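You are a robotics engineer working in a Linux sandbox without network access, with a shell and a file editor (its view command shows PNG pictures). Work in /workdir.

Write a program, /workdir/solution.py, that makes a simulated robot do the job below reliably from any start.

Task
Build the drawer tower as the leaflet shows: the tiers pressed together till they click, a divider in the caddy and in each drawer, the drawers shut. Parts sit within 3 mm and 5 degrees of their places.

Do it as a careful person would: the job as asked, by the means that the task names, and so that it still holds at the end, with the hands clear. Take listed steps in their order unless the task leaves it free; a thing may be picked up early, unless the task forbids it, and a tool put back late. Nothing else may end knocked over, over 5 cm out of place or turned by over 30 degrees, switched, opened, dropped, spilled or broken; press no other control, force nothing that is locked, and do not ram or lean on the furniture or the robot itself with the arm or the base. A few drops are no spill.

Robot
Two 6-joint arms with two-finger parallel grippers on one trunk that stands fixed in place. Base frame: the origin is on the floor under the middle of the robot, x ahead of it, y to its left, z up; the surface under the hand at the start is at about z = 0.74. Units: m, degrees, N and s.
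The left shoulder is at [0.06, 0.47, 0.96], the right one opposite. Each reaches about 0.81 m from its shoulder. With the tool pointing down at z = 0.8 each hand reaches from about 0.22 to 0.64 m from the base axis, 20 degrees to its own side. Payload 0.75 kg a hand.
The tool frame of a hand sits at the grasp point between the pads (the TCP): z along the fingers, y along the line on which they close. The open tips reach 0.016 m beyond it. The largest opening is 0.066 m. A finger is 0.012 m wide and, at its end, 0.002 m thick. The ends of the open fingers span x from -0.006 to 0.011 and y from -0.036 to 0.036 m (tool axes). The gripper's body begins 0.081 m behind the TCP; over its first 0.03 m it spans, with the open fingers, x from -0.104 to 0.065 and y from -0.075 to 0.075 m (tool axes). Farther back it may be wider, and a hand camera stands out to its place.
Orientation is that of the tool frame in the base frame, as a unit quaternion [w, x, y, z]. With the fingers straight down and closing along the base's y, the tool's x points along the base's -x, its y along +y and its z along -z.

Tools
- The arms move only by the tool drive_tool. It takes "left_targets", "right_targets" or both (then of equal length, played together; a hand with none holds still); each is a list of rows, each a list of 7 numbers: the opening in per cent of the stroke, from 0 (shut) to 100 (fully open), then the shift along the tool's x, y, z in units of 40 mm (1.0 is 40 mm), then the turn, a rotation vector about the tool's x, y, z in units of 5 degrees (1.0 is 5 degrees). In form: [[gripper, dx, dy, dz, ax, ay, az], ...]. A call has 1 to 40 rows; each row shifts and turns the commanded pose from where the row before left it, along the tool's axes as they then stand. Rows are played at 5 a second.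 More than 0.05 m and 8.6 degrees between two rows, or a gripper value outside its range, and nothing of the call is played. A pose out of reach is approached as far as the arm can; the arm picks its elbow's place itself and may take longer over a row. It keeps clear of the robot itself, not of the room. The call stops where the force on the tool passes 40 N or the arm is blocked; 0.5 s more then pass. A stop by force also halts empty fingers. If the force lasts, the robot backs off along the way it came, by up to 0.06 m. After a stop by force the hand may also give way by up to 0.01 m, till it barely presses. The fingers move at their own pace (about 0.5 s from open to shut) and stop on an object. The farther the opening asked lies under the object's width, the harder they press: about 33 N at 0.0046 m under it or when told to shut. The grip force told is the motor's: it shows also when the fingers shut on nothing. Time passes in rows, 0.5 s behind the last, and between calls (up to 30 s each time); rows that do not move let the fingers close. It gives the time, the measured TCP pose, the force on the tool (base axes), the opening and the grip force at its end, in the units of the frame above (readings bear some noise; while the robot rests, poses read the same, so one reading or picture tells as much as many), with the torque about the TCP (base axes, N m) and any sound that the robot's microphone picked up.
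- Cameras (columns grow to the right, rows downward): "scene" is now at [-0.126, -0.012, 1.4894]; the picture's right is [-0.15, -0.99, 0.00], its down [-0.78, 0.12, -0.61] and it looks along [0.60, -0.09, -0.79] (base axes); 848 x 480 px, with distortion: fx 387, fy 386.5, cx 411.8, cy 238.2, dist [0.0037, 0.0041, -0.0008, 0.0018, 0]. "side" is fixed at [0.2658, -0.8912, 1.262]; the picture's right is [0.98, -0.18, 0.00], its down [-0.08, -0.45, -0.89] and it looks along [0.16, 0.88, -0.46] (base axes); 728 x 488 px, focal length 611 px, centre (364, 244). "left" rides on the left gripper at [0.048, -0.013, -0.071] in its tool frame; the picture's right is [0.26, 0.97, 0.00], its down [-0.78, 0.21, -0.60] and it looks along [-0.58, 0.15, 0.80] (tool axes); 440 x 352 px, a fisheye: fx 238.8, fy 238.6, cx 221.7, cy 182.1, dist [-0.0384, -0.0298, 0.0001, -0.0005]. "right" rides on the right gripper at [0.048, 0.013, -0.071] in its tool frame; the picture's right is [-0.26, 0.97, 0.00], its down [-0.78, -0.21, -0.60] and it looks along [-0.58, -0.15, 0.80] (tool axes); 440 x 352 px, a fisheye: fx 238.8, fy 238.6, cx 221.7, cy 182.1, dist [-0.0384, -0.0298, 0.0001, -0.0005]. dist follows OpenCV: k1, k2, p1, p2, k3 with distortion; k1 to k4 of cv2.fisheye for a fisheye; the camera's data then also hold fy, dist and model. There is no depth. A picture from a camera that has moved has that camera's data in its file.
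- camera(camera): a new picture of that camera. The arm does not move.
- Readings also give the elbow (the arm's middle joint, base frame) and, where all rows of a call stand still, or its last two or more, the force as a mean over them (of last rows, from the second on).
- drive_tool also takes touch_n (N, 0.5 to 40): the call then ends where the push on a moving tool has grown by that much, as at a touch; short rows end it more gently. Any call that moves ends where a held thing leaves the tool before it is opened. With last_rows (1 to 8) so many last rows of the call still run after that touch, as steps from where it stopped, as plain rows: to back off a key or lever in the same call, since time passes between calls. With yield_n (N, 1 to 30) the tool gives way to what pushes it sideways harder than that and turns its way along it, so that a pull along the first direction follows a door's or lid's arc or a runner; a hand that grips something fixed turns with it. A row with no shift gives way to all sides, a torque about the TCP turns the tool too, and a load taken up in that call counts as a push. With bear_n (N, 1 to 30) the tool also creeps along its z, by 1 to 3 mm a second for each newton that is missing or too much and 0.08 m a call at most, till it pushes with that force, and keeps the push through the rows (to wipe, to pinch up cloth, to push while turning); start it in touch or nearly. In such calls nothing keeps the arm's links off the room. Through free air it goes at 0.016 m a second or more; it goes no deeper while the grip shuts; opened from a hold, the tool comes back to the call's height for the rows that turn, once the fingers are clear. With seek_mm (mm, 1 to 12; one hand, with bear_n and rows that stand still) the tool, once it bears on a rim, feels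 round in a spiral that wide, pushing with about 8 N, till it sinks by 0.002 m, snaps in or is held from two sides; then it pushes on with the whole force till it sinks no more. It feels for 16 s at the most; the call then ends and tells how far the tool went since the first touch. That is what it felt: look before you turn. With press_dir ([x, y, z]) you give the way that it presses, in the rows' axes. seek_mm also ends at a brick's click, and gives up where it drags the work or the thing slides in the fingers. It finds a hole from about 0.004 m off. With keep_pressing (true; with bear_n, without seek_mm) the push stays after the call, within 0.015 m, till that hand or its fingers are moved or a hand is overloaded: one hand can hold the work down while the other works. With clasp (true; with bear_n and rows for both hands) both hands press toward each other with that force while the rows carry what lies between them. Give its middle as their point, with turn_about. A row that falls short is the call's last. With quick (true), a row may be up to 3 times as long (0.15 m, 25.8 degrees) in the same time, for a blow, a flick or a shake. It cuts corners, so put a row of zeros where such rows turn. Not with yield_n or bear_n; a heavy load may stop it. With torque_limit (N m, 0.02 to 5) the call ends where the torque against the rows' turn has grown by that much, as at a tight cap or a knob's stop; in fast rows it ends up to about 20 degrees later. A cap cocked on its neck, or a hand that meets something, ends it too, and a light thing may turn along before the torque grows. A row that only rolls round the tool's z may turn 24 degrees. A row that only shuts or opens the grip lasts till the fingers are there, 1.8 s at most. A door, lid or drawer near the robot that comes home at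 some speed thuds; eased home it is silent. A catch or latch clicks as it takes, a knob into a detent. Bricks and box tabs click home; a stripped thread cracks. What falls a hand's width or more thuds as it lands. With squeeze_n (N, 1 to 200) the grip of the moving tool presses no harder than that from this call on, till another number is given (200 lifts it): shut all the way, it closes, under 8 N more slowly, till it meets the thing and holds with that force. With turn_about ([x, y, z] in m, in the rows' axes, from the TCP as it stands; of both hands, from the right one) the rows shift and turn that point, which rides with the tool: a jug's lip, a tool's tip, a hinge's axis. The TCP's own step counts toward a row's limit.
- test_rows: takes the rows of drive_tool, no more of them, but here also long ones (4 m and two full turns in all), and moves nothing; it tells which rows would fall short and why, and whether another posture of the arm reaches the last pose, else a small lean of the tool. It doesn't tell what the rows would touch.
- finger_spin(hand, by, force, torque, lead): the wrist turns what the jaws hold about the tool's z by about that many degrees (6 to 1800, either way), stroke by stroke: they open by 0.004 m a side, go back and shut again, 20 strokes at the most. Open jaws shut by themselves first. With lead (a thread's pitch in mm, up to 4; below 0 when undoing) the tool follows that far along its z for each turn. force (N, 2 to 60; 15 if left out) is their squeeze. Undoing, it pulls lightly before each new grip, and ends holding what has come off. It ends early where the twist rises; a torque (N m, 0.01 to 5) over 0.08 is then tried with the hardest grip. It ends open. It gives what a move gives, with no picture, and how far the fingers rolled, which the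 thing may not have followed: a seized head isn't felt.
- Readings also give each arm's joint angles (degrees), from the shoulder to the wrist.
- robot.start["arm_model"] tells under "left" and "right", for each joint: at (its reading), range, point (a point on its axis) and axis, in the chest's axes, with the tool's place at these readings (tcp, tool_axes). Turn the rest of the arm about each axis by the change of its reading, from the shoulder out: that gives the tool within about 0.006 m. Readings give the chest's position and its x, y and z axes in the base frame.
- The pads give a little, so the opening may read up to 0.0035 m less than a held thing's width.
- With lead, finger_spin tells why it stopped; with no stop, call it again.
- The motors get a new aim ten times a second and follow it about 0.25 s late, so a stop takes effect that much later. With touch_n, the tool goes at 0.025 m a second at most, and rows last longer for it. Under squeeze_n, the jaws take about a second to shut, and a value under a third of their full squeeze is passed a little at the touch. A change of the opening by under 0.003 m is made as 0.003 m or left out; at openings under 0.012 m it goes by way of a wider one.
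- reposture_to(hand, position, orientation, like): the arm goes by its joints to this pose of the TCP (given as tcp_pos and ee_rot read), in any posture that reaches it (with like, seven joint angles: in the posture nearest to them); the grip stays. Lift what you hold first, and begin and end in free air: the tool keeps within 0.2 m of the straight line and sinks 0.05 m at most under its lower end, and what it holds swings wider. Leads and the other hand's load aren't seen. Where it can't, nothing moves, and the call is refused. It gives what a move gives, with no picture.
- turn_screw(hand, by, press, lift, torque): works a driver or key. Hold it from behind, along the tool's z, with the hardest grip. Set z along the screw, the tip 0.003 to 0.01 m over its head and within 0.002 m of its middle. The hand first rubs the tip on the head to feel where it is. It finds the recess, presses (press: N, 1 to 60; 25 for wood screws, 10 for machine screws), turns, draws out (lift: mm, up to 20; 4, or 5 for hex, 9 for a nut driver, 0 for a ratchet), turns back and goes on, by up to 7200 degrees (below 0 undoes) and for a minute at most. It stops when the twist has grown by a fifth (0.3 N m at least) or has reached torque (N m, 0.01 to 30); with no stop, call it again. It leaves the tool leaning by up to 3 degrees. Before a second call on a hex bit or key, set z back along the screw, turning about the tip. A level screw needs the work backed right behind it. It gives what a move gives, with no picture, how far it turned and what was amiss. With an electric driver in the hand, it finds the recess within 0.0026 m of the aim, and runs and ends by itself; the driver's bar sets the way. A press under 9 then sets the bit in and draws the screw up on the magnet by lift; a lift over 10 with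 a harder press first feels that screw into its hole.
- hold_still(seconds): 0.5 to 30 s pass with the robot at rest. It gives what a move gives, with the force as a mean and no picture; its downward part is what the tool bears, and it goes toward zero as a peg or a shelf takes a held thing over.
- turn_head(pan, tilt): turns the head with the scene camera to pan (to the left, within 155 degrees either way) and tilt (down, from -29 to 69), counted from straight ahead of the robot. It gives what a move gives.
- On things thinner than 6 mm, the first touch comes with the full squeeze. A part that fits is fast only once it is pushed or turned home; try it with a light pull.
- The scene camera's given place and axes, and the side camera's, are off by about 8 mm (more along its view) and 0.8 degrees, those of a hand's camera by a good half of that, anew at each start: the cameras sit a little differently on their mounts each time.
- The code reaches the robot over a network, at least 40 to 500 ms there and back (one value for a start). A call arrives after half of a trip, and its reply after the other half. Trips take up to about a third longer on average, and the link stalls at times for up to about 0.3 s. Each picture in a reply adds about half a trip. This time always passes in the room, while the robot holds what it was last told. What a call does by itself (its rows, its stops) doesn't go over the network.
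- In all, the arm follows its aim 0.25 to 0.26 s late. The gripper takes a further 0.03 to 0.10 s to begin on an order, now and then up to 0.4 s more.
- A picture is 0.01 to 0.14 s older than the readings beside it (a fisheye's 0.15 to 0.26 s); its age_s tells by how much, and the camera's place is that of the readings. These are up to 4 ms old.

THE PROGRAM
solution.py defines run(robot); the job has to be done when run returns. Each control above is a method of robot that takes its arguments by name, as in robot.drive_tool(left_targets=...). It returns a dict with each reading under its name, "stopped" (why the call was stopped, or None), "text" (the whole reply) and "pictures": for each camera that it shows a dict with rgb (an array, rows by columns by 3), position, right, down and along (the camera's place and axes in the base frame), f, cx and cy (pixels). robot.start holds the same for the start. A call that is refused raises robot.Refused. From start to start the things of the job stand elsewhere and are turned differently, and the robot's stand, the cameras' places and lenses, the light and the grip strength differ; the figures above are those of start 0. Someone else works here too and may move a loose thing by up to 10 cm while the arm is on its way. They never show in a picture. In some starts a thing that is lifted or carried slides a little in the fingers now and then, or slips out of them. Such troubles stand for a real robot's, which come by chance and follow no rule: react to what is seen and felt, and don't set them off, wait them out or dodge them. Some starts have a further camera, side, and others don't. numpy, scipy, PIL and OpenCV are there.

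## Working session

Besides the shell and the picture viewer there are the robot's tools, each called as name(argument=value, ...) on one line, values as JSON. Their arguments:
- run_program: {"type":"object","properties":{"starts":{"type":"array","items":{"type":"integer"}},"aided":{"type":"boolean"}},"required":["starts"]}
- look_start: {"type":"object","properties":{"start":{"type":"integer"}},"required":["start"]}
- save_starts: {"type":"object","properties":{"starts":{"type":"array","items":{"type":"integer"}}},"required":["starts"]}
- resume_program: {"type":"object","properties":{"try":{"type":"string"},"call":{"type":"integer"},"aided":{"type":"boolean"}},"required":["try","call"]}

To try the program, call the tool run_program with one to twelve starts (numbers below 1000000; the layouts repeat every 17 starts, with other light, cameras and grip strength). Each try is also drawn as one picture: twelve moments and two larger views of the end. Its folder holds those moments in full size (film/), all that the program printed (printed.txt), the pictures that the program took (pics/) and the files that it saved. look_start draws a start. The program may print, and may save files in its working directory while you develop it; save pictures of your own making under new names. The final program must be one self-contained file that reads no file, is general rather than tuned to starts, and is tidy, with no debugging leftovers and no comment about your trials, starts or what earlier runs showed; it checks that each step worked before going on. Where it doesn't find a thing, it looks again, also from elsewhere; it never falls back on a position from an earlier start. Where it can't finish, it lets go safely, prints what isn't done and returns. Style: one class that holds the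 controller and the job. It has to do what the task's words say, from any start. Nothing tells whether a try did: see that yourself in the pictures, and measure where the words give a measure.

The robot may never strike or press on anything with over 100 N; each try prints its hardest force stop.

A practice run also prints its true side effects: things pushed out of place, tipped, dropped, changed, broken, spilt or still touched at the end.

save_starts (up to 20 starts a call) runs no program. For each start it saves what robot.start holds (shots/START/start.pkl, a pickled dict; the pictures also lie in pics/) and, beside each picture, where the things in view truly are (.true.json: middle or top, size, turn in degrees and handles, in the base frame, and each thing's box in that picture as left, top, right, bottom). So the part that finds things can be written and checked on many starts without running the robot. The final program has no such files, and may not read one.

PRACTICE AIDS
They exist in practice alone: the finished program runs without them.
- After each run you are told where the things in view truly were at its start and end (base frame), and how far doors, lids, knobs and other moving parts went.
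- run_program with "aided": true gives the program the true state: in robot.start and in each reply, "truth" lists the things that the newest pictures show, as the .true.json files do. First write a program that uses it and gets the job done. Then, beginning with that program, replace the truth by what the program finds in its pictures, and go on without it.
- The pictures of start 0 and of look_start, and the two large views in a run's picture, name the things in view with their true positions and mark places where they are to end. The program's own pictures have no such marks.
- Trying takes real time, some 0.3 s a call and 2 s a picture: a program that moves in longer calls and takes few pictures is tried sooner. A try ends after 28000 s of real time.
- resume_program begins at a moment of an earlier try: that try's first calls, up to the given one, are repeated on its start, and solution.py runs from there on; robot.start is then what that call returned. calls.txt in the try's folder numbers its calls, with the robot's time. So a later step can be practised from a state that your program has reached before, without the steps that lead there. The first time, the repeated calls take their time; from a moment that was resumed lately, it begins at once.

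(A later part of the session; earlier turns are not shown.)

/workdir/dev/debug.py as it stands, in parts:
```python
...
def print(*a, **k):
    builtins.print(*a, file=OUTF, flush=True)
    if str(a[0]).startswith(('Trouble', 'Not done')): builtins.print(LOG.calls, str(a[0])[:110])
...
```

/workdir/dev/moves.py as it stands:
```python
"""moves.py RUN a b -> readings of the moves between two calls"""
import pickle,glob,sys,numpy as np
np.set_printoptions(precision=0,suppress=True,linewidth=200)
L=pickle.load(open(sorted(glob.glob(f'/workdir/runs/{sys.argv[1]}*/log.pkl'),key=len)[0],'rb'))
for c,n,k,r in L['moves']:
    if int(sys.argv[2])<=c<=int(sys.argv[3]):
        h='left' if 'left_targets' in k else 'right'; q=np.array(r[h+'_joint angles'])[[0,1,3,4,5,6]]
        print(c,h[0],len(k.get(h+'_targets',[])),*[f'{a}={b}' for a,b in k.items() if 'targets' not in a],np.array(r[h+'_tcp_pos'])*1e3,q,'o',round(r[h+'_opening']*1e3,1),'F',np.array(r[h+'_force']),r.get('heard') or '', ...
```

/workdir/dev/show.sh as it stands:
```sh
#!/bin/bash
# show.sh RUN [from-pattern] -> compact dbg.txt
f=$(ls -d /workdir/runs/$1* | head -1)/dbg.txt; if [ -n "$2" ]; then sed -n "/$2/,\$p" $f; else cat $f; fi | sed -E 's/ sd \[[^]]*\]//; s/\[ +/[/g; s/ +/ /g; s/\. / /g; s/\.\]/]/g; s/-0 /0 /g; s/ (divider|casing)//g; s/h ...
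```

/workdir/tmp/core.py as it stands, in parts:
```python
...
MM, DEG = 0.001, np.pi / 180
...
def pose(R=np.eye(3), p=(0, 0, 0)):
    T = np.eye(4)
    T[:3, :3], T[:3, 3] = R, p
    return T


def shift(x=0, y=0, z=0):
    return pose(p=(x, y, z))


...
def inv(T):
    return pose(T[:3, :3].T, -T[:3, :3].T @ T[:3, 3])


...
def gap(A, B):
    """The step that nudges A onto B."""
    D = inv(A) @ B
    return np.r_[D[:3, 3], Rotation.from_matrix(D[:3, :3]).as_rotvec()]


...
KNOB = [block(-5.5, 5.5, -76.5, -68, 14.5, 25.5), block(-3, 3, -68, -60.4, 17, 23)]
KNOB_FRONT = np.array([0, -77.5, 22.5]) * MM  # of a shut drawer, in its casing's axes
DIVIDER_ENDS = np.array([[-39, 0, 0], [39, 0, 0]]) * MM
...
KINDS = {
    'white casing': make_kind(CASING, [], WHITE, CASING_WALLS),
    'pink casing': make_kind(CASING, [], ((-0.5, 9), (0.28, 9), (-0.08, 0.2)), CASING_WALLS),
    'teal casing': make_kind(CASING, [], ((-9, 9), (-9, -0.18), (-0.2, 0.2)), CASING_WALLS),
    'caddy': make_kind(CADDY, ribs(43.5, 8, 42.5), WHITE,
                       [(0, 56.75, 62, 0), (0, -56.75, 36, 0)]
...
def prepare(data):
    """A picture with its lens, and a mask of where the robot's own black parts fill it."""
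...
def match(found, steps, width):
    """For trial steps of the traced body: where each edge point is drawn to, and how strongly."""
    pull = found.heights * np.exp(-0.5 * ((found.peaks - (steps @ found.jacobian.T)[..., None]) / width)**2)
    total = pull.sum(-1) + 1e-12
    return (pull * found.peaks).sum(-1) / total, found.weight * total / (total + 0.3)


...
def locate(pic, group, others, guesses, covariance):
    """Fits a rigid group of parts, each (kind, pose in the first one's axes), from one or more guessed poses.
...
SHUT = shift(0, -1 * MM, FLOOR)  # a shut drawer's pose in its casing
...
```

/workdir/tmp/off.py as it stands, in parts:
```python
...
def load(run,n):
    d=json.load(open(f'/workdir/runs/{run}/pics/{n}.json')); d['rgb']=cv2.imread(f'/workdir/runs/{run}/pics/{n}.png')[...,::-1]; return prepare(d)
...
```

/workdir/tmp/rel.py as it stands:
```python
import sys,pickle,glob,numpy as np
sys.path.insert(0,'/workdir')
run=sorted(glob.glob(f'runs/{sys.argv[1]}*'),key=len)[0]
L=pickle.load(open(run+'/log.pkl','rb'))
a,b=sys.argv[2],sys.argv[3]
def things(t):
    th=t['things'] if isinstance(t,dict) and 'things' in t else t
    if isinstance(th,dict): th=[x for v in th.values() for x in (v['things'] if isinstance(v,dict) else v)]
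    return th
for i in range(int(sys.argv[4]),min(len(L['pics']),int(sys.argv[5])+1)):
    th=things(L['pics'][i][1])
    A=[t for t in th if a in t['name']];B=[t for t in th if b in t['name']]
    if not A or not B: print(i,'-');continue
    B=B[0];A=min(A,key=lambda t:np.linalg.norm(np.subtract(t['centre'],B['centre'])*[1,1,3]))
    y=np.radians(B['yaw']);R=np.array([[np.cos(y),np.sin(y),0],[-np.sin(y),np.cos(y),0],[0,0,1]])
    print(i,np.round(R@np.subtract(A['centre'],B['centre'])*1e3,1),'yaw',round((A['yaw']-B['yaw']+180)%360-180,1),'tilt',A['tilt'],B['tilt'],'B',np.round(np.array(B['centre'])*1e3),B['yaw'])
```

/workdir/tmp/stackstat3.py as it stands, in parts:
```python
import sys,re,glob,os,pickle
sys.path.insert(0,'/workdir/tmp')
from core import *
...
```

```bash
cd /workdir && python dev/moves.py 055_start199 255 261 | cut -c1-28,55-90; echo; python dev/moves.py 057_start199 716 727 | cut -c1-28,55-90; echo; python tmp/rel.py 056_start199 pink "white casing" 0 30 | cut -c1-40;  python tmp/rel.py 055_start199 pink "white casing" 56 66 | cut -c1-40
```

```text
255 r 1 [390. -77. 828.] [51.0 F [2. 1. 4.]  
256 r 1 [389. -77. 824.] [51.0 F [2. 3. 3.]  
257 r 1 [390. -76. 823.] [51.0 F [-10. -13.   4.]  
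258 r 2 [390. -76. 823.] [51.0 F [-3. -6. 10.]  
259 r 2 [390. -76. 823.] [51.0 F [ 1.  0. 14.]  
260 r 2 [390. -77. 822.] [51.0 F [ 3.  2. 20.] snap 
261 r 6 [390. -78. 824.] [51.0 F [ 2.  3. -3.]  

716 r 1 [400. -59. 927.] [51.0 F [3. 6. 5.]  
717 r 1 [399. -58. 924.] [52.0 F [4. 6. 6.]  
718 r 1 [399. -60. 919.] [52.0 F [4. 6. 7.]  
719 r 1 [400. -59. 918.] [52.0 F [2. 5. 7.]  
720 r 2 [400. -57. 916.] [52.0 F [ 1.  6. 13.]  
721 r 2 [400. -57. 916.] [52.0 F [ 1.  6. 14.]  
722 r 2 [400. -58. 916.] [52.0 F [ 5. 10. 19.]  
723 r 2 [398. -59. 916.] [52.0 F [-2.  1. 21.]  
724 r 2 [398. -59. 916.] [52.0 F [ 3.  8. 27.]  
725 r 2 [398. -59. 916.] [52.0 F [ 8. 14. 32.]  
726 r 6 [400. -58. 916.] [52.0 F [ 6. 11.  4.]  
727 r 11 [407. -68. 986.] [50.0 F [-0.  1. -6.]  

0 -
1 [ 0.  0. 46.] yaw 0.0 tilt 0 0 B [398.
2 [ 0.  0. 46.] yaw 0.0 tilt 0 0 B [398.
3 [ 0.  0. 48.] yaw 0.0 tilt 1 0 B [396.
4 [ 0.1  1.  48. ] yaw 0.0 tilt 0 0 B [3
5 [ 0.1  1.  48. ] yaw 0.0 tilt 0 0 B [3
6 [ 0.  0. 49.] yaw 0.0 tilt 2 0 B [395.
7 [ 0.  0. 46.] yaw 0.0 tilt 0 0 B [396.
8 [ 0.  0. 46.] yaw 0.0 tilt 0 0 B [396.
9 [ 0.1  2.  52. ] yaw 0.0 tilt 3 0 B [3
10 -
56 [ 25.7 310.4  -2. ] yaw -154.0 tilt 1
57 [ 25.7 310.4  -2. ] yaw -154.0 tilt 1
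58 [ 25.7 310.4  -2. ] yaw -154.0 tilt 1
59 [ 25.7 310.4  -2. ] yaw -154.0 tilt 1
60 [ 25.7 310.4  -2. ] yaw -154.0 tilt 1
61 [ 36.7 307.3  -2. ] yaw -156.0 tilt 1
62 [ 36.7 307.3  -2. ] yaw -156.0 tilt 1
63 [ 37.9 303.4  -2. ] yaw -156.0 tilt 1
64 [ 37.9 303.4  -2. ] yaw -156.0 tilt 1
65 [ 38.  302.4  -2. ] yaw -156.0 tilt 1
66 [ 22.  311.1  -2. ] yaw -155.0 tilt 1
```

```bash
cd /workdir && cat > tmp/divforce.py <<'E'
import sys,re,glob,os,pickle,numpy as np
rows=[]
for d in sorted(sum((glob.glob(f'runs/{p}*/') for p in sys.argv[1:]),[])):
    if not os.path.exists(d+'log.pkl'): continue
    L=pickle.load(open(d+'log.pkl','rb')); lines=open(d+'dbg.txt').read().split('\n'); M={m[0]:m for m in L['moves']}
    box=None; last=None
    for l in lines:
        if l.startswith('=='): box=None
        if l.startswith('- ') and 'fit_divider' in l: box='caddy' if 'caddy' in l else 'drawer'; last=None
        m=re.match(r"> c(\d+) rel \[(.*?)\]",l)
        if box and m:
            c=int(m.group(1)); rel=np.array(m.group(2).split(),float); top=42.5 if box=='caddy' else 30.5
            if last and last[1][2]<top+9 and last[1][2]>top+1:
                F=[M[k][3][list(M[k][2])[0].split('_')[0]+'_force'][2] for k in range(last[0]-2,c) if k in M]
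                if len(F)>=5: rows.append((box,rel[2]<top-2.5 and abs(rel[4])<6,F[0],F[-3],F[-2],F[-1],d[5:-1],c,rel[2]-top,rel[4]))
            last=c,rel
for box in ('drawer','caddy'):
    for ok in (True,False):
        a=np.array([r[2:6] for r in rows if r[0]==box and r[1]==ok])
        print(box,ok,len(a),*[np.round(np.percentile(a[:,k],[0,50,90,98,100])) for k in range(4)])
for r in rows:
    if max(r[2:6])>14 or not r[1]: print(r[0],r[1],np.round(r[2:6]),*r[6:8],round(r[8],1),r[9])
E
python tmp/divforce.py 052 053 054 055
```

```text
drawer True 85 [-7.  1.  4.  4.  7.] [-6.  1.  4.  5.  5.] [-5. -2.  3.  4.  7.] [-6.  2.  5.  5.  7.]
drawer False 13 [-2.  0.  6.  8.  8.] [-6. -2.  5.  8.  9.] [-6.  5.  9. 19. 22.] [-6. 11. 17. 28. 31.]
caddy True 14 [-6.  2.  3.  4.  4.] [-3.  2.  4.  4.  4.] [-5. -3.  3.  5.  5.] [-1.  4.  6.  6.  7.]
caddy False 2 [ 8.  9. 10. 10. 10.] [ 3. 12. 19. 21. 21.] [11. 13. 14. 14. 14.] [14. 20. 25. 26. 26.]
drawer False [-2. -2.  1. 11.] 052_start168 534 -2.1 12.1
drawer False [-2. -2.  2. 13.] 052_start173 377 -1.4 0.9
caddy False [10.  3. 11. 14.] 053_start184 721 -2.8 -16.6
drawer False [0. 3. 1. 1.] 053_start185 350 2.8 -0.2
drawer False [6. 4. 6. 4.] 053_start190 339 4.1 1.1
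drawer False [ 4.  4.  5. 14.] 053_start190 346 -4.0 17.7
drawer False [-0. -2. -6. -6.] 054_start191 530 4.0 0.3
drawer False [ 1. -2.  0. 10.] 054_start193 345 -0.3 5.2
drawer False [ 8.  9. 22. 31.] 054_start194 166 2.0 0.4
drawer False [-2. -6. -5. -3.] 054_start194 175 17.5 0.7
drawer False [-1. -2. 10. 10.] 054_start196 334 -4.6 17.2
drawer False [-2. -2.  6. 16.] 055_start197 335 -0.2 1.9
drawer False [ 2.  5.  6. 17.] 055_start198 599 -2.6 10.5
drawer False [ 1.  5.  7. 15.] 055_start198 666 -2.5 11.0
caddy False [ 8. 21. 14. 26.] 055_start199 662 -4.2 16.8
```

```bash
cd /workdir && cat > tmp/stepforce.py <<'E'
import sys,re,glob,os,pickle,numpy as np,collections
R=collections.defaultdict(list)
for d in sorted(sum((glob.glob(f'runs/{p}*/') for p in sys.argv[1:]),[])):
    if not os.path.exists(d+'log.pkl'): continue
    L=pickle.load(open(d+'log.pkl','rb')); lines=open(d+'dbg.txt').read().split('\n')
    marks=[];step=''
    for l in lines:
        if l.startswith('== add') or l.startswith('== f') or l.startswith('== r'): step=l.split()[1]
        m=re.match(r'- c(\d+) (\w+)',l)
        if m: marks.append((int(m.group(1)),step+'/'+m.group(2)))
    for (a,n),(b,_) in zip(marks,marks[1:]+[(9999,'')]):
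        F=[m[3][list(m[2])[0].split('_')[0]+'_force'][2] for m in L['moves'] if a<m[0]<=b and m[1]=='drive_tool']
        if F: R[n].append(max(F))
for n,v in sorted(R.items()):
    if max(v)>10: print(n,len(v),np.round(np.percentile(v,[50,90,98,100])))
E
python tmp/stepforce.py 052 053 054 055; W=120 dev/show.sh 055_start198 "add_divider \['teal" | grep "^>\|Trouble" | head -42 | cut -c1-70 | paste - - | column -t -s$'\t'
```

```text
add_divider/align 412 [ 4. 11. 14. 31.]
add_divider/regrip 1 [23. 23. 23. 23.]
add_divider/release 188 [ 4.  5.  7. 14.]
add_divider/swing_board 33 [ 9. 16. 19. 20.]
add_drawer/put 47 [14. 19. 22. 23.]
add_tier/align 294 [ 3. 10. 14. 19.]
add_tier/press 142 [22. 25. 28. 32.]
finish/press 8 [34. 36. 37. 37.]
found_tower/put 88 [10. 17. 22. 22.]
return_board/swing_board 24 [13. 20. 24. 27.]bash: column: command not found
```

```bash
cd /workdir && W=120 dev/show.sh 055_start198 "add_divider \['teal" | grep "^>\|Trouble" | head -34 | cut -c1-70 | paste - -; python tmp/rel.py 055_start198 drawer teal 140 200 | cut -c1-24 | awk 'NR%5==0' | paste - - - -
```

```text
> c523 rel [-1.4 -2.3 47.6 -2 -1 -0.7] off [-0.4 0.4 1.1]	> c527 rel [-0.6 -1.2 48.3 -1.7 -0.6 0.1] off [-0.7 -0.4 0.8]
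> c537 rel [0.7 -1.9 35 0.4 0.1 0 ] off [0 0.3 0.5]	> c546 rel [-0.5 3.1 17.3 -0.7 0.4 -0.6] off [-0.5 2.3 0.8]
> c549 rel [-1.6 9.8 23.1 -0.6 0.7 -0.4] off [-0.3 1.9 0.6]	>>> sight [6.6 7 21 20.7]
> c553 rel [-0.9 9.7 54.7 -0.6 0.3 -0.4] off [-0.7 2.1 1.2]	> c558 rel [-0.4 0.1 48.8 -0.3 0.5 -0.2] off [-0.9 2.6 1.3]
> c568 rel [-0.2 -1.3 33.9 0.1 0.7 -0.6] off [-0.6 1.9 1.4]	> c572 rel [-0.1 1.8 19.7 -0.5 0 -0.4] off [-0.9 3.1 3.2]
> c575 rel [-0.9 8.4 21.1 -0.5 0.1 -0.7] off [-0.5 2.6 2.6]	>>> sight [5.7 6.3 19.3 18.7]
> c579 rel [0.1 8.3 52 -0.4 0.1 -0.4] off [-0.6 2.8 2.5]	> c583 rel [0.6 -1.9 47.3 -0.5 0.4 0 ] off [-0.7 3.7 2.8]
> c592 rel [-0.1 -2.4 34.6 0.3 0.1 -0.6] off [-0.4 2.8 3.1]	> c599 rel [-2.4 1.5 27.9 -1.2 10.5 -0.6] off [-0.6 2.1 2.2]
> c602 rel [-2.6 -0.7 51.4 -2.2 9.9 0.4] off [-0.7 3.3 2.7]	> c607 rel [0.6 1.1 46.6 0.3 -0.5 -0.1] off [-0.3 3.5 2.1]
> c615 rel [-2.1 -0.5 33.2 0.3 -0.2 -0.2] off [-0.6 3.5 2.8]	> c620 rel [-1 3.9 16.7 -0.4 0.2 -0.2] off [-0.8 4.1 4.2]
> c623 rel [0.2 10.8 23.8 0.2 0.2 -0.2] off [-0.6 2.9 3.3]	>>> sight [8.1 8.6 21.9 21.6]
> c627 rel [3.5 9.3 53.3 -0.3 0.1 -0.1] off [-0.4 2.2 1.7]	> c630 rel [0.3 -0.8 47.7 -1.1 -0.2 -0.1] off [-0.3 3.9 3.2]
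> c636 rel [0.6 1 32.7 0.7 -0.1 -0.2] off [-0.1 3.1 3.2]	> c641 rel [0.2 4.1 20 0.1 0.4 -0.3] off [-0.6 4.3 3.5]
> c644 rel [0.5 9.1 21.2 0.3 0.2 -0.4] off [-1 3.3 3.6]	>>> sight [6.6 6.6 19.4 18.8]
> c648 rel [2.5 7.5 52.6 -0.1 0 -0.5] off [-0.1 3.2 0.1]	> c651 rel [-0.9 -2.7 45.9 -1.1 -0.4 -0.2] off [-0.3 3.9 2.5]
> c657 rel [-1 -1.4 36.1 -0.5 -0.3 0.2] off [-0.4 3.9 3.6]	> c666 rel [-2.8 1.3 28 1.3 11 0.5] off [-0.8 3.2 2.2]
> c669 rel [-2.7 -2.5 53.5 0 10.4 1.8] off [-0.7 3 2.8]	Trouble: the purple 3 does not go into its slots.
144 [  0.4 -21.2   2. ] 	149 [  0.4 -21.2   2. ] 	154 [ -0.9 -24.1   2. ] 	159 [ -0.9 -24.1   2. ] 
164 [  0.1 -24.2   2. ] 	169 [  0.5 -24.2   2. ] 	174 [  0.4 -25.2   2. ] 	179 [  1.4 -25.3   2. ] 
184 [  0.5 -24.2   2. ] 	189 [ -0.  -23.1   2. ] 	194 [ -0.1 -24.1   2. ] 	199 [ -0.1 -24.1   2. ] 
```

```bash
cd /workdir && cat > tmp/fd.py <<'E'
import sys,glob,pickle; sys.path.insert(0,'/workdir/tmp')
from core import *
for d in sorted(sum((glob.glob(f'runs/{p}*/log.pkl') for p in sys.argv[1:]),[])):
    L=pickle.load(open(d,'rb')); out=[]
    for i,f in enumerate(L['fits']):
        if len(f['group'])==1 and f['group'][0][0]=='shut drawer' and f['cov'][1,1]>0.009**2 and f['T'] is not None:
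            th=L['pics'][f['pic']][1]; top=max((t for t in th if 'casing' in t['name'] and t['centre'][0]<.45 and abs(t['centre'][1])<.12),key=lambda t:t['centre'][2],default=None)
            if top is None: continue
            dr=min((t for t in th if 'drawer' in t['name']),key=lambda t:np.linalg.norm(np.subtract(t['centre'],top['centre'])))
            true=np.linalg.norm(np.subtract(dr['centre'],top['centre'])[:2])*1e3-12.8
            est=6-gap(f['guesses'][0],f['T'])[1]*1e3
            if true<30 and (true>3.5 or est>3.5): out.append(f"f{i}:{true:.0f}/{est:.0f}/{f['score']:.2f}")
    if out: print(d[5:17],*out)
E
python tmp/fd.py 052 053 054 055
```

```text
052_start165 f322:5/-0/0.29
052_start168 f339:7/2/0.81
053_start176 f126:0/7/0.29
053_start177 f330:6/2/0.86 f358:7/-8/0.85
054_start191 f132:0/4/0.35
054_start193 f238:7/7/0.85
054_start196 f264:6/2/0.86
055_start197 f247:3/4/0.81
055_start198 f349:6/0/0.75 f377:8/-10/0.85 f397:11/0/0.86 f420:11/0/0.82 f443:13/1/0.82 f475:11/8/0.80
```

```bash
cd /workdir && python dev/ov.py 055_start198 377 397 475
```

```text
(no output)
```

View /workdir/tmp/ov.png

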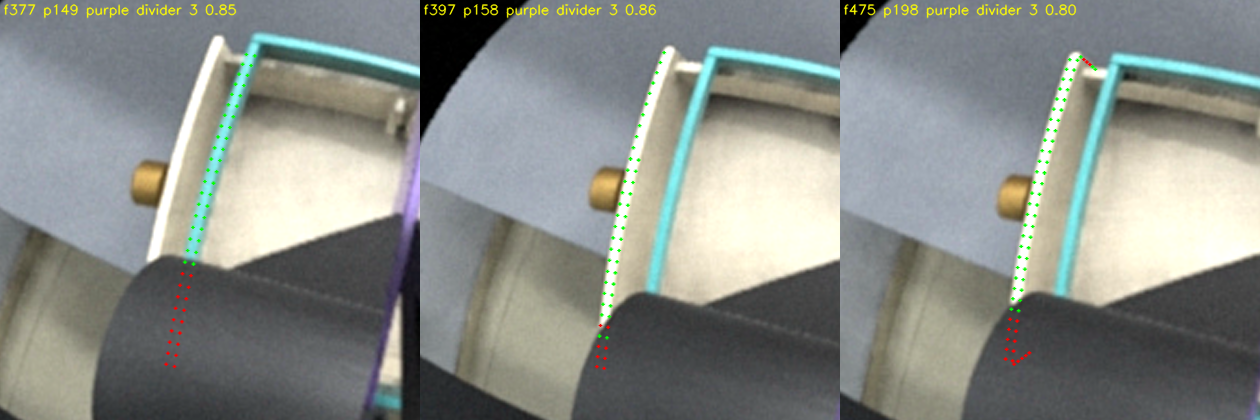

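```bash
cd /workdir && cat > tmp/fd2.py <<'E'
import sys,glob,pickle; sys.path.insert(0,'/workdir/tmp')
from core import *
OUTS=(0,2.5,5,7.5,10,12.5,15)
for d in sorted(sum((glob.glob(f'runs/{p}*/log.pkl') for p in sys.argv[1:]),[])):
    L=pickle.load(open(d,'rb'))
    for i,f in enumerate(L['fits']):
        if len(f['group'])==1 and f['group'][0][0]=='shut drawer' and f['cov'][1,1]>0.009**2 and f['T'] is not None:
            th=L['pics'][f['pic']][1]; top=max((t for t in th if 'casing' in t['name'] and t['centre'][0]<.45 and abs(t['centre'][1])<.12),key=lambda t:t['centre'][2],default=None)
            if top is None: continue
            dr=min((t for t in th if 'drawer' in t['name']),key=lambda t:np.linalg.norm(np.subtract(t['centre'],top['centre'])))
            true=np.linalg.norm(np.subtract(dr['centre'],top['centre'])[:2])*1e3-12.8
            if true>30: continue
            data=dict(L['pics'][f['pic']][0]); data['rgb']=cv2.imdecode(data['rgb'],1); pic=prepare(data)
            C=f['guesses'][0]@shift(y=6*MM)@inv(SHUT)
            ck=min(f['others'],key=lambda o:abs(o[1]-C).max()); others=[(KINDS[o[0]],o[1]) for o in f['others'] if o is not ck]
            cov=f['cov'].copy(); cov[1,1]-=0.01**2-0.006**2
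            fits=[locate(pic,[(KINDS[ck[0]],pose()),(KINDS['shut drawer'],shift(y=-o*MM)@SHUT)],others,[C],cov) for o in OUTS]
            print(d[5:17],i,ck[0][0],round(true),*[round(100*x.score) for x in fits],*[round(x.size) for x in fits],flush=True)
E
(python tmp/fd2.py 052 054 > tmp/f1.txt &  python tmp/fd2.py 053 055 > tmp/f2.txt; wait); cat tmp/f1.txt tmp/f2.txt > tmp/f.txt; python - <<'E'
import numpy as np
R=[l.split() for l in open('/workdir/tmp/f.txt')]; O=np.array((0,2.5,5,7.5,10,12.5,15))
print(len(R))
for r in R:
    t=int(r[3]); s=np.array(r[4:11],int); z=np.array(r[11:],int)
    if t>3 or abs(O[s.argmax()]-t)>3: print(*r[:4],s,z[[0,2,4]],O[s.argmax()])
E
```

```text
152
052_start165 322 t 5 [68 70 77 72 69 53 53] [146 128 138] 5.0
052_start166 203 p 0 [70 64 71 59 60 67 66] [146 157 173] 5.0
052_start168 339 t 7 [73 76 68 83 61 70 65] [113 121 138] 7.5
054_start193 238 p 7 [64 82 75 85 71 68 65] [106 116 128] 7.5
054_start196 264 p 6 [87 88 90 73 78 56 70] [101 115 126] 5.0
053_start177 330 t 6 [79 82 85 81 82 68 66] [114 119 122] 5.0
053_start177 358 t 7 [72 77 65 78 54 61 62] [115 123 150] 7.5
053_start179 235 p 0 [69 68 74 68 64 63 59] [147 138 187] 5.0
055_start198 349 t 6 [60 61 60 57 51 50 49] [105 122 126] 2.5
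055_start198 377 t 8 [56 59 64 51 44 44 43] [108 125 129] 5.0
055_start198 397 t 11 [59 56 52 53 53 51 50] [114 138 139] 0.0
055_start198 420 t 11 [59 55 52 53 53 49 50] [111 136 137] 0.0
055_start198 443 t 13 [58 54 55 52 52 46 45] [113 139 136] 0.0
055_start198 475 t 11 [62 58 59 68 69 59 66] [100 121 118] 10.0
```

```bash
cd /workdir && ls dev dev/src && wc -l dev/src/*.py && cat dev/src/4_motion.py
```

```text
dev:
ajar.py
base.py
bench.py
bench_make.py
build.sh
debug.py
divbench.py
drag.py
draws.py
dry.py
e1.py
e2.py
e3.py
e4.py
e5.py
f1.py
f2.py
f3.py
fake.py
firsts.py
g1.py
g2.py
g3.py
j1.py
j2.py
lint.py
meet.py
models.py
mont.py
moves.py
old
ov.py
pics.py
plan.py
prods.py
pushes.py
rawrel.py
resume.sh
shape.py
show.sh
slack.py
slides.py
solution_049.py
src
src_048
src_052
src_053
src_054
st.py
sub.py
sum.sh
surveys.py
sweep.py
tagmont.py
tiers.py
verdict.py
vis.py

dev/src:
1_geometry.py
2_vision.py
3_belief.py
4_motion.py
5_handling.py
6_job.py
   260 dev/src/1_geometry.py
   291 dev/src/2_vision.py
   406 dev/src/3_belief.py
   271 dev/src/4_motion.py
   355 dev/src/5_handling.py
   460 dev/src/6_job.py
  2043 total

    # ------------------------------------------------------------ moving

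    @staticmethod
    def read_joints(reply, hand):
        w, x, y, z = reply[f'{hand}_ee_rot']
        return joints(hand, pose(Rotation.from_quat([x, y, z, w]).as_matrix(), reply[f'{hand}_tcp_pos']))

    def take(self, reply):
        """Takes in a reply's readings. The farther an arm has moved, the less is known of its wandering errors."""
        for hand, arm in self.arms.items():
            q = self.read_joints(reply, hand)
            arm.opening = reply[f'{hand}_opening']
            if np.linalg.norm(gap(chain(hand, q)[0], chain(hand, arm.q)[0]) / spread(0.3, 0.1)) > 1:
                kept = np.exp(-np.linalg.norm(q - arm.q) / 0.7 - 0.015)
                slots = slice(arm.slots.start + 6, arm.slots.stop)
                self.covariance[slots] *= kept
                self.covariance[:, slots] *= kept
                self.covariance[slots, slots] += np.diag((1 - kept**2) * WANDER**2)
                arm.bias[6:] *= kept
                arm.q = q
        heard = reply.get('heard') or ''
        self.clicks += heard.count('snap') - heard.count('pop')
        return reply

    def drive(self, hand, path, grip=None, **options):
        """Leads a hand through joint readings, aiming ahead of each joint by its friction. Gives the last reply.

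        With grip, the jaws go evenly to that opening on the way.
        """
        arm = self.arms[hand]
        aims, last = [arm.aim], arm.q
        for q in path:
            step = np.where(((q - last) * arm.way > 0) | (abs(q - last) > 0.06 * DEG), q - last, 0)
            way = np.where(step != 0, np.sign(step), arm.way)
            aim = aims[-1] + step + (way - arm.way) * arm.slack
            size = gap(chain(hand, aims[-1])[0], chain(hand, aim)[0]).reshape(2, 3)
            rows = int((np.linalg.norm(size, axis=1) / [0.04, 7 * DEG]).max()) + 1
            aims += list(np.linspace(aims[-1], aim, rows + 1)[1:])
            last, arm.way = last + step, way
        poses = [chain(hand, aim)[0] for aim in aims]
        grips = np.linspace(arm.grip, arm.grip if grip is None else grip, len(poses))
        rows = [np.r_[np.clip(100 * g / STROKE, 0, 100), gap(A, B) / spread(40, 5)].tolist()
                for g, A, B in zip(grips[1:], poses, poses[1:])]
        arm.aim, arm.grip = aims[-1], grips[-1]
        for i in range(0, len(rows), 40):
            reply = self.take(self.robot.drive_tool(**{f'{hand}_targets': rows[i:i + 40]}, **options))
            if reply['stopped'] or 'out of reach' in reply['text']:
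                self.resync(hand)
                break
        self.check_grips()
        if reply['stopped'] and 'left the tool' not in reply['stopped']:
            raise RuntimeError(f'the {hand} arm stopped: {reply["stopped"]}')
        return reply

    def check_grips(self):
        """A part that has left the fingers is taken to lie below them till it is found."""
        for hand, arm in self.arms.items():
            name = self.held(hand)
            if name and arm.opening < 0.8 * MM:
                self.suppose(name, self.nodes[name].sort, self.place(name), 15, 12)
                raise RuntimeError(f'the {name} has slipped out of the fingers')

    def resync(self, hand):
        """In free air the aim lies within friction of the readings."""
        arm = self.arms[hand]
        arm.aim = arm.q + SAG + arm.way * arm.slack

    def relax(self, hand):
        """Takes the aim of an arm that pushes back to where the arm is."""
        arm = self.arms[hand]
        self.drive(hand, np.linspace(arm.q, 2 * arm.q + SAG + arm.way * arm.slack - arm.aim, 7)[1:])

    def set_grip(self, hand, opening, rows=1):
        """Moves the jaws alone. Gives the opening that they reach."""
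        self.drive(hand, [self.arms[hand].q] * rows, opening)
        return self.arms[hand].opening

    def posture(self, hand, T):
        """The joint readings at which the tool truly stands at T."""
        return joints(hand, T) - self.offsets(hand)

    def nearest_posture(self, hand, T):
        """As posture, but where a joint is at its limit the tool keeps its place and leans."""
        q = self.posture(hand, T)
        if leeway(q) > -2 * DEG:
            return q
        return least_squares(lambda q: gap(T, chain(hand, q + self.offsets(hand))[0]) / spread(1, 10),
                             np.clip(q, LOWEST, HIGHEST), bounds=UTMOST).x

    def glide(self, name, goal, stride=8 * MM, **options):
        """Moves a hand, or what it holds, straight to a pose."""
        hand = name if name in HANDS else self.nodes[name].parent
        start, grip = self.place(name), self.place(hand, name)
        step = gap(start, goal)
        count = int(max(np.linalg.norm(step[:3]) / stride, np.linalg.norm(step[3:]) / (3 * DEG))) + 1
        path = [self.nearest_posture(hand, nudge(start, step * k / count) @ grip) for k in range(1, count + 1)]
        return self.drive(hand, path, **options)

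    def trim(self, name, goal, tolerance):
        """One move of a hand, or what it holds, to a pose close by, unless that promises nothing. Tells if it moved.

        A small one uses only the joints that are worth it, since a joint that has to turn back does so unevenly.
        How far it then overshoots teaches its friction.
        """
        hand = name if name in HANDS else self.nodes[name].parent
        arm, error = self.arms[hand], gap(self.place(name), goal) / tolerance
        effect, tries = self.sensitivity(name, None)[:, arm.slots][:, :6] / tolerance[:, None], []
        for used in list(itertools.product((1, 0), repeat=6))[:-1]:
            A = effect * used
            step = np.linalg.solve(A.T @ A + np.eye(6) / (10 * DEG)**2, A.T @ error)
            scatter = np.where(step * arm.way < 0, 0.08 * DEG + 0.25 * arm.slack, 0.07 * DEG)
            tries.append((((error - A @ step)**2).sum() + ((A * scatter)**2).sum(), step))
        left, step = min(tries, key=lambda tried: tried[0])
        if left > 0.75 * (error**2).sum():
            return False
        q, way = np.clip(arm.q + step, *UTMOST), arm.way
        self.drive(hand, [q])
        overshoot = np.clip((arm.q - q) * arm.way + 0.05 * DEG, -0.4 * DEG, 0.4 * DEG) * (arm.way != way)
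        arm.slack = np.clip(arm.slack - [0.1, 0.25, 0.15, 0.08, 0.08, 0.08] * overshoot, 0.2 * SLACK, 2 * SLACK)
        return True

    def settle(self, name, goal, tolerance):
        """Brings a hand, or what it holds, within a tolerance of a pose by the readings."""
        for _ in range(4):
            if (abs(gap(self.place(name), goal)) < tolerance).all() or not self.trim(name, goal, tolerance):
                break

    def creep(self, name, goal, tolerance, stride=4 * MM):
        """Goes to a pose in short moves, each of which also takes out what the last one erred."""
        start = self.place(name)
        way = apply(inv(goal), start[:3, 3]) * (tolerance[:3] == tolerance[:3].max())
        count = int(np.linalg.norm(way) / stride + 0.5)
        for k in range(count - 1, -1, -1):
            self.trim(name, goal @ pose(p=way * k / count), tolerance)
        self.settle(name, goal, tolerance)

    def obstacles(self, arm=None, moved=None):
        """What a hand has to keep clear of: the parts that lie about, some maybe moved, and the given arm."""
        places = {name: self.place(name) for name in self.parts() if self.nodes[self.root(name)].parent not in HANDS}
        places.update(moved or {})
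        blocks = [(inv(T), low, high) for name, T in places.items()
                  for low, high in zip(self.nodes[name].kind.fine.low, self.nodes[name].kind.fine.high)]
        board = inv(self.place('board')) if 'board' in self.nodes else None
        blocks.append((pose(), [-1, -1, 0], [0.18, 1, 0.84]))
        if board is not None:
            blocks.append((inv(self.backdrop), [-0.4, 0, 0], [0.4, 1, 0.27]))
        frames, low, high = map(np.array, zip(*blocks))
        return Record(frames=frames, middle=(low + high) / 2, half=(high - low) / 2, board=board,
                      spheres=self.spheres(arm, self.arms[arm].q, self.arms[arm].grip) if arm else np.zeros((0, 4)))

    def spheres(self, hand, q, opening, loaded=True):
        """Spheres in the base frame that stand for an arm and what it holds."""
        T, places, _ = chain(hand, q + self.offsets(hand))
        spheres, name = hand_spheres(opening), self.held(hand)
        if name and loaded:
            points = apply(self.nodes[name].T, self.nodes[name].kind.coarse.points[::3])
            spheres = np.vstack([spheres, np.c_[points, np.zeros(len(points))]])
        return np.vstack([np.c_[apply(T, spheres[:, :3]), spheres[:, 3]], arm_spheres(places)])

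    @staticmethod
    def clearance(spheres, world):
        """The least distance from the spheres to the obstacles."""
        points, radii = spheres[:, :3], spheres[:, 3]
        local = points @ world.frames[:, :3, :3].transpose(0, 2, 1) + (world.frames[:, :3, 3] - world.middle)[:, None]
        room = np.linalg.norm(np.maximum(abs(local) - world.half[:, None], 0), axis=2).min(0)
        floor = np.full(len(points), BOARD_TOP - BOARD_THICKNESS)
        if world.board is not None:
            u, v, _ = apply(world.board, points).T
            floor[(abs(u) < BOARD[0]) & (abs(v) < BOARD[1])] = BOARD_TOP
            floor[(radii > 0) & (v > 0) & ((abs(u) > BOARD[0]) | (v > BOARD[1]))] = BOARD_TOP + 0.06
        room = np.minimum(np.minimum(room, points[:, 2] - floor), 0.66 - abs(points[:, 1]))
        if len(world.spheres):
            room = np.minimum(room, (cdist(points, world.spheres[:, :3]) - world.spheres[:, 3]).min(1) - 10 * MM)
        return (room - radii).min()

    def route(self, hand, goal, grip=None):
        """A path to a posture that keeps clear of everything, as little lifted as will do; None if there is none."""
        arm, world = self.arms[hand], self.obstacles(OTHER[hand])

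        def room(q):
            return self.clearance(self.spheres(hand, q, max(arm.grip, arm.opening, grip or 0)), world)

        def raised(q, amount):
            return q + np.array([0, -1, 0, 0, 1, 0]) * amount * DEG

        def drawn_back(q, amount):
            return joints(hand, shift(z=4 * amount * MM) @ chain(hand, q)[0] @ shift(z=-4 * amount * MM))

        ends, best = [(q, room(q) - 3 * MM) for q in (arm.q, goal)], (-np.inf, None)
        lifts = sorted(itertools.product((0, 5, 10, 18, 28), repeat=2), key=sum)
        for detour, lift, (a, b) in itertools.product(([], [self.parking(hand)]), (raised, drawn_back), lifts):
            corners = [arm.q, *np.clip([lift(arm.q, a), *detour, lift(goal, b)], *UTMOST), goal]
            path = [q for p, r in zip(corners, corners[1:]) if abs(r - p).max() > 1e-6
                    for q in np.linspace(p, r, int(np.linalg.norm((r - p) / [3, 3, 4, 7, 6, 7]) / DEG) + 2)[1:]]
            spare = np.inf
            for q in path:
                wanted, free = min(0.03, *(least + 0.06 * np.linalg.norm(q - end) for end, least in ends)), room(q)
                spare = min(spare, (free - wanted) * (1 if wanted > 25 * MM else 3))
                if spare < best[0] or free < min(wanted - 7 * MM, 8 * MM):
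                    break
            else:
                if spare > 0:
                    return path or [goal]
                if spare > best[0] + 2 * MM:
                    best = spare, path
        return best[1]

    def in_free_air(self, hand):
        arm = self.arms[hand]
        return self.clearance(self.spheres(hand, arm.q, arm.opening), self.obstacles()) > 12 * MM

    def travel(self, hand, goal, grip=None):
        """Takes a hand through free air to a posture; the other arm makes way if it must."""
        other, met = OTHER[hand], False
        for _ in range(4):
            path = self.route(hand, goal, grip)
            if (met or path is None) and not self.parked(other) and self.in_free_air(other):
                for arm in (other, hand, other):
                    self.make_way(arm)
                path = self.route(hand, goal, grip)
            if path is None:
                raise RuntimeError(f'the {hand} arm finds no free way')
            met = 'other arm' in self.drive(hand, path, grip)['text']
            if len(path) > 3:
                self.resync(hand)
            if (abs(gap(chain(hand, self.arms[hand].q)[0], chain(hand, goal)[0])) < spread(14, 4)).all():
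                return
        raise RuntimeError(f'the {hand} arm does not arrive')

    @staticmethod
    def parking(hand):
        return joints(hand, shift(0.33, 0.44 * np.sign(SHOULDER[hand][1]), 1.08) @ turn('y', -15 * DEG) @ DOWN)

    def parked(self, hand):
        return abs(self.arms[hand].q - self.parking(hand)).max() < 5 * DEG

    def make_way(self, hand):
        """Parks a hand if its way is free."""
        if not self.parked(hand):
            self.drive(hand, self.route(hand, self.parking(hand)) or [self.arms[hand].q])

    def park(self, *hands):
        for hand in hands or HANDS:
            if not self.parked(hand):
                self.travel(hand, self.parking(hand))

    def watch(self, hand, target, azimuth, elevation, distance, coming=()):
        """Puts a hand's camera where it sees a point from about that direction, clear of the spheres to come.

        Tells whether there is such a place.
        """
        world = self.obstacles(OTHER[hand])
        if len(coming):
            world.spheres = coming
        mount = self.place(f'{hand} camera', hand)
        thick = world.spheres[world.spheres[:, 3] > 0]
        views = itertools.product(range(-90, 91, 15), (0, -10, 10, 20, 30), (0, 0.025, 0.05, 0.09, 0.13),
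                                  range(-90, 91, 18))
        for swing, tilt, back, roll in sorted(views, key=lambda v: np.linalg.norm(np.divide(v, (25, 12, 0.03, 90)))):
            sight = pose(p=target) @ turn('z', azimuth + swing * DEG) @ turn('y', np.pi / 2 + elevation + tilt * DEG)
            camera = sight @ shift(z=-distance - back) @ turn('z', roll * DEG + np.pi / 2) @ turn('x', -20 * DEG)
            q = self.posture(hand, camera @ inv(mount))
            if leeway(q) < 3 * DEG or any(self.clearance(self.spheres(hand, q, opening), world) < room
                                          for opening, room in ((STROKE, 0.02), (STROKE / 3, 0.01))):
                continue
            ray = np.linspace(camera[:3, 3], target, 12)
            if (cdist(ray, thick[:, :3]) > thick[:, 3] + 0.015).all():
                self.travel(hand, q, 0 if self.held(hand) else STROKE)
                return True
        return False
```

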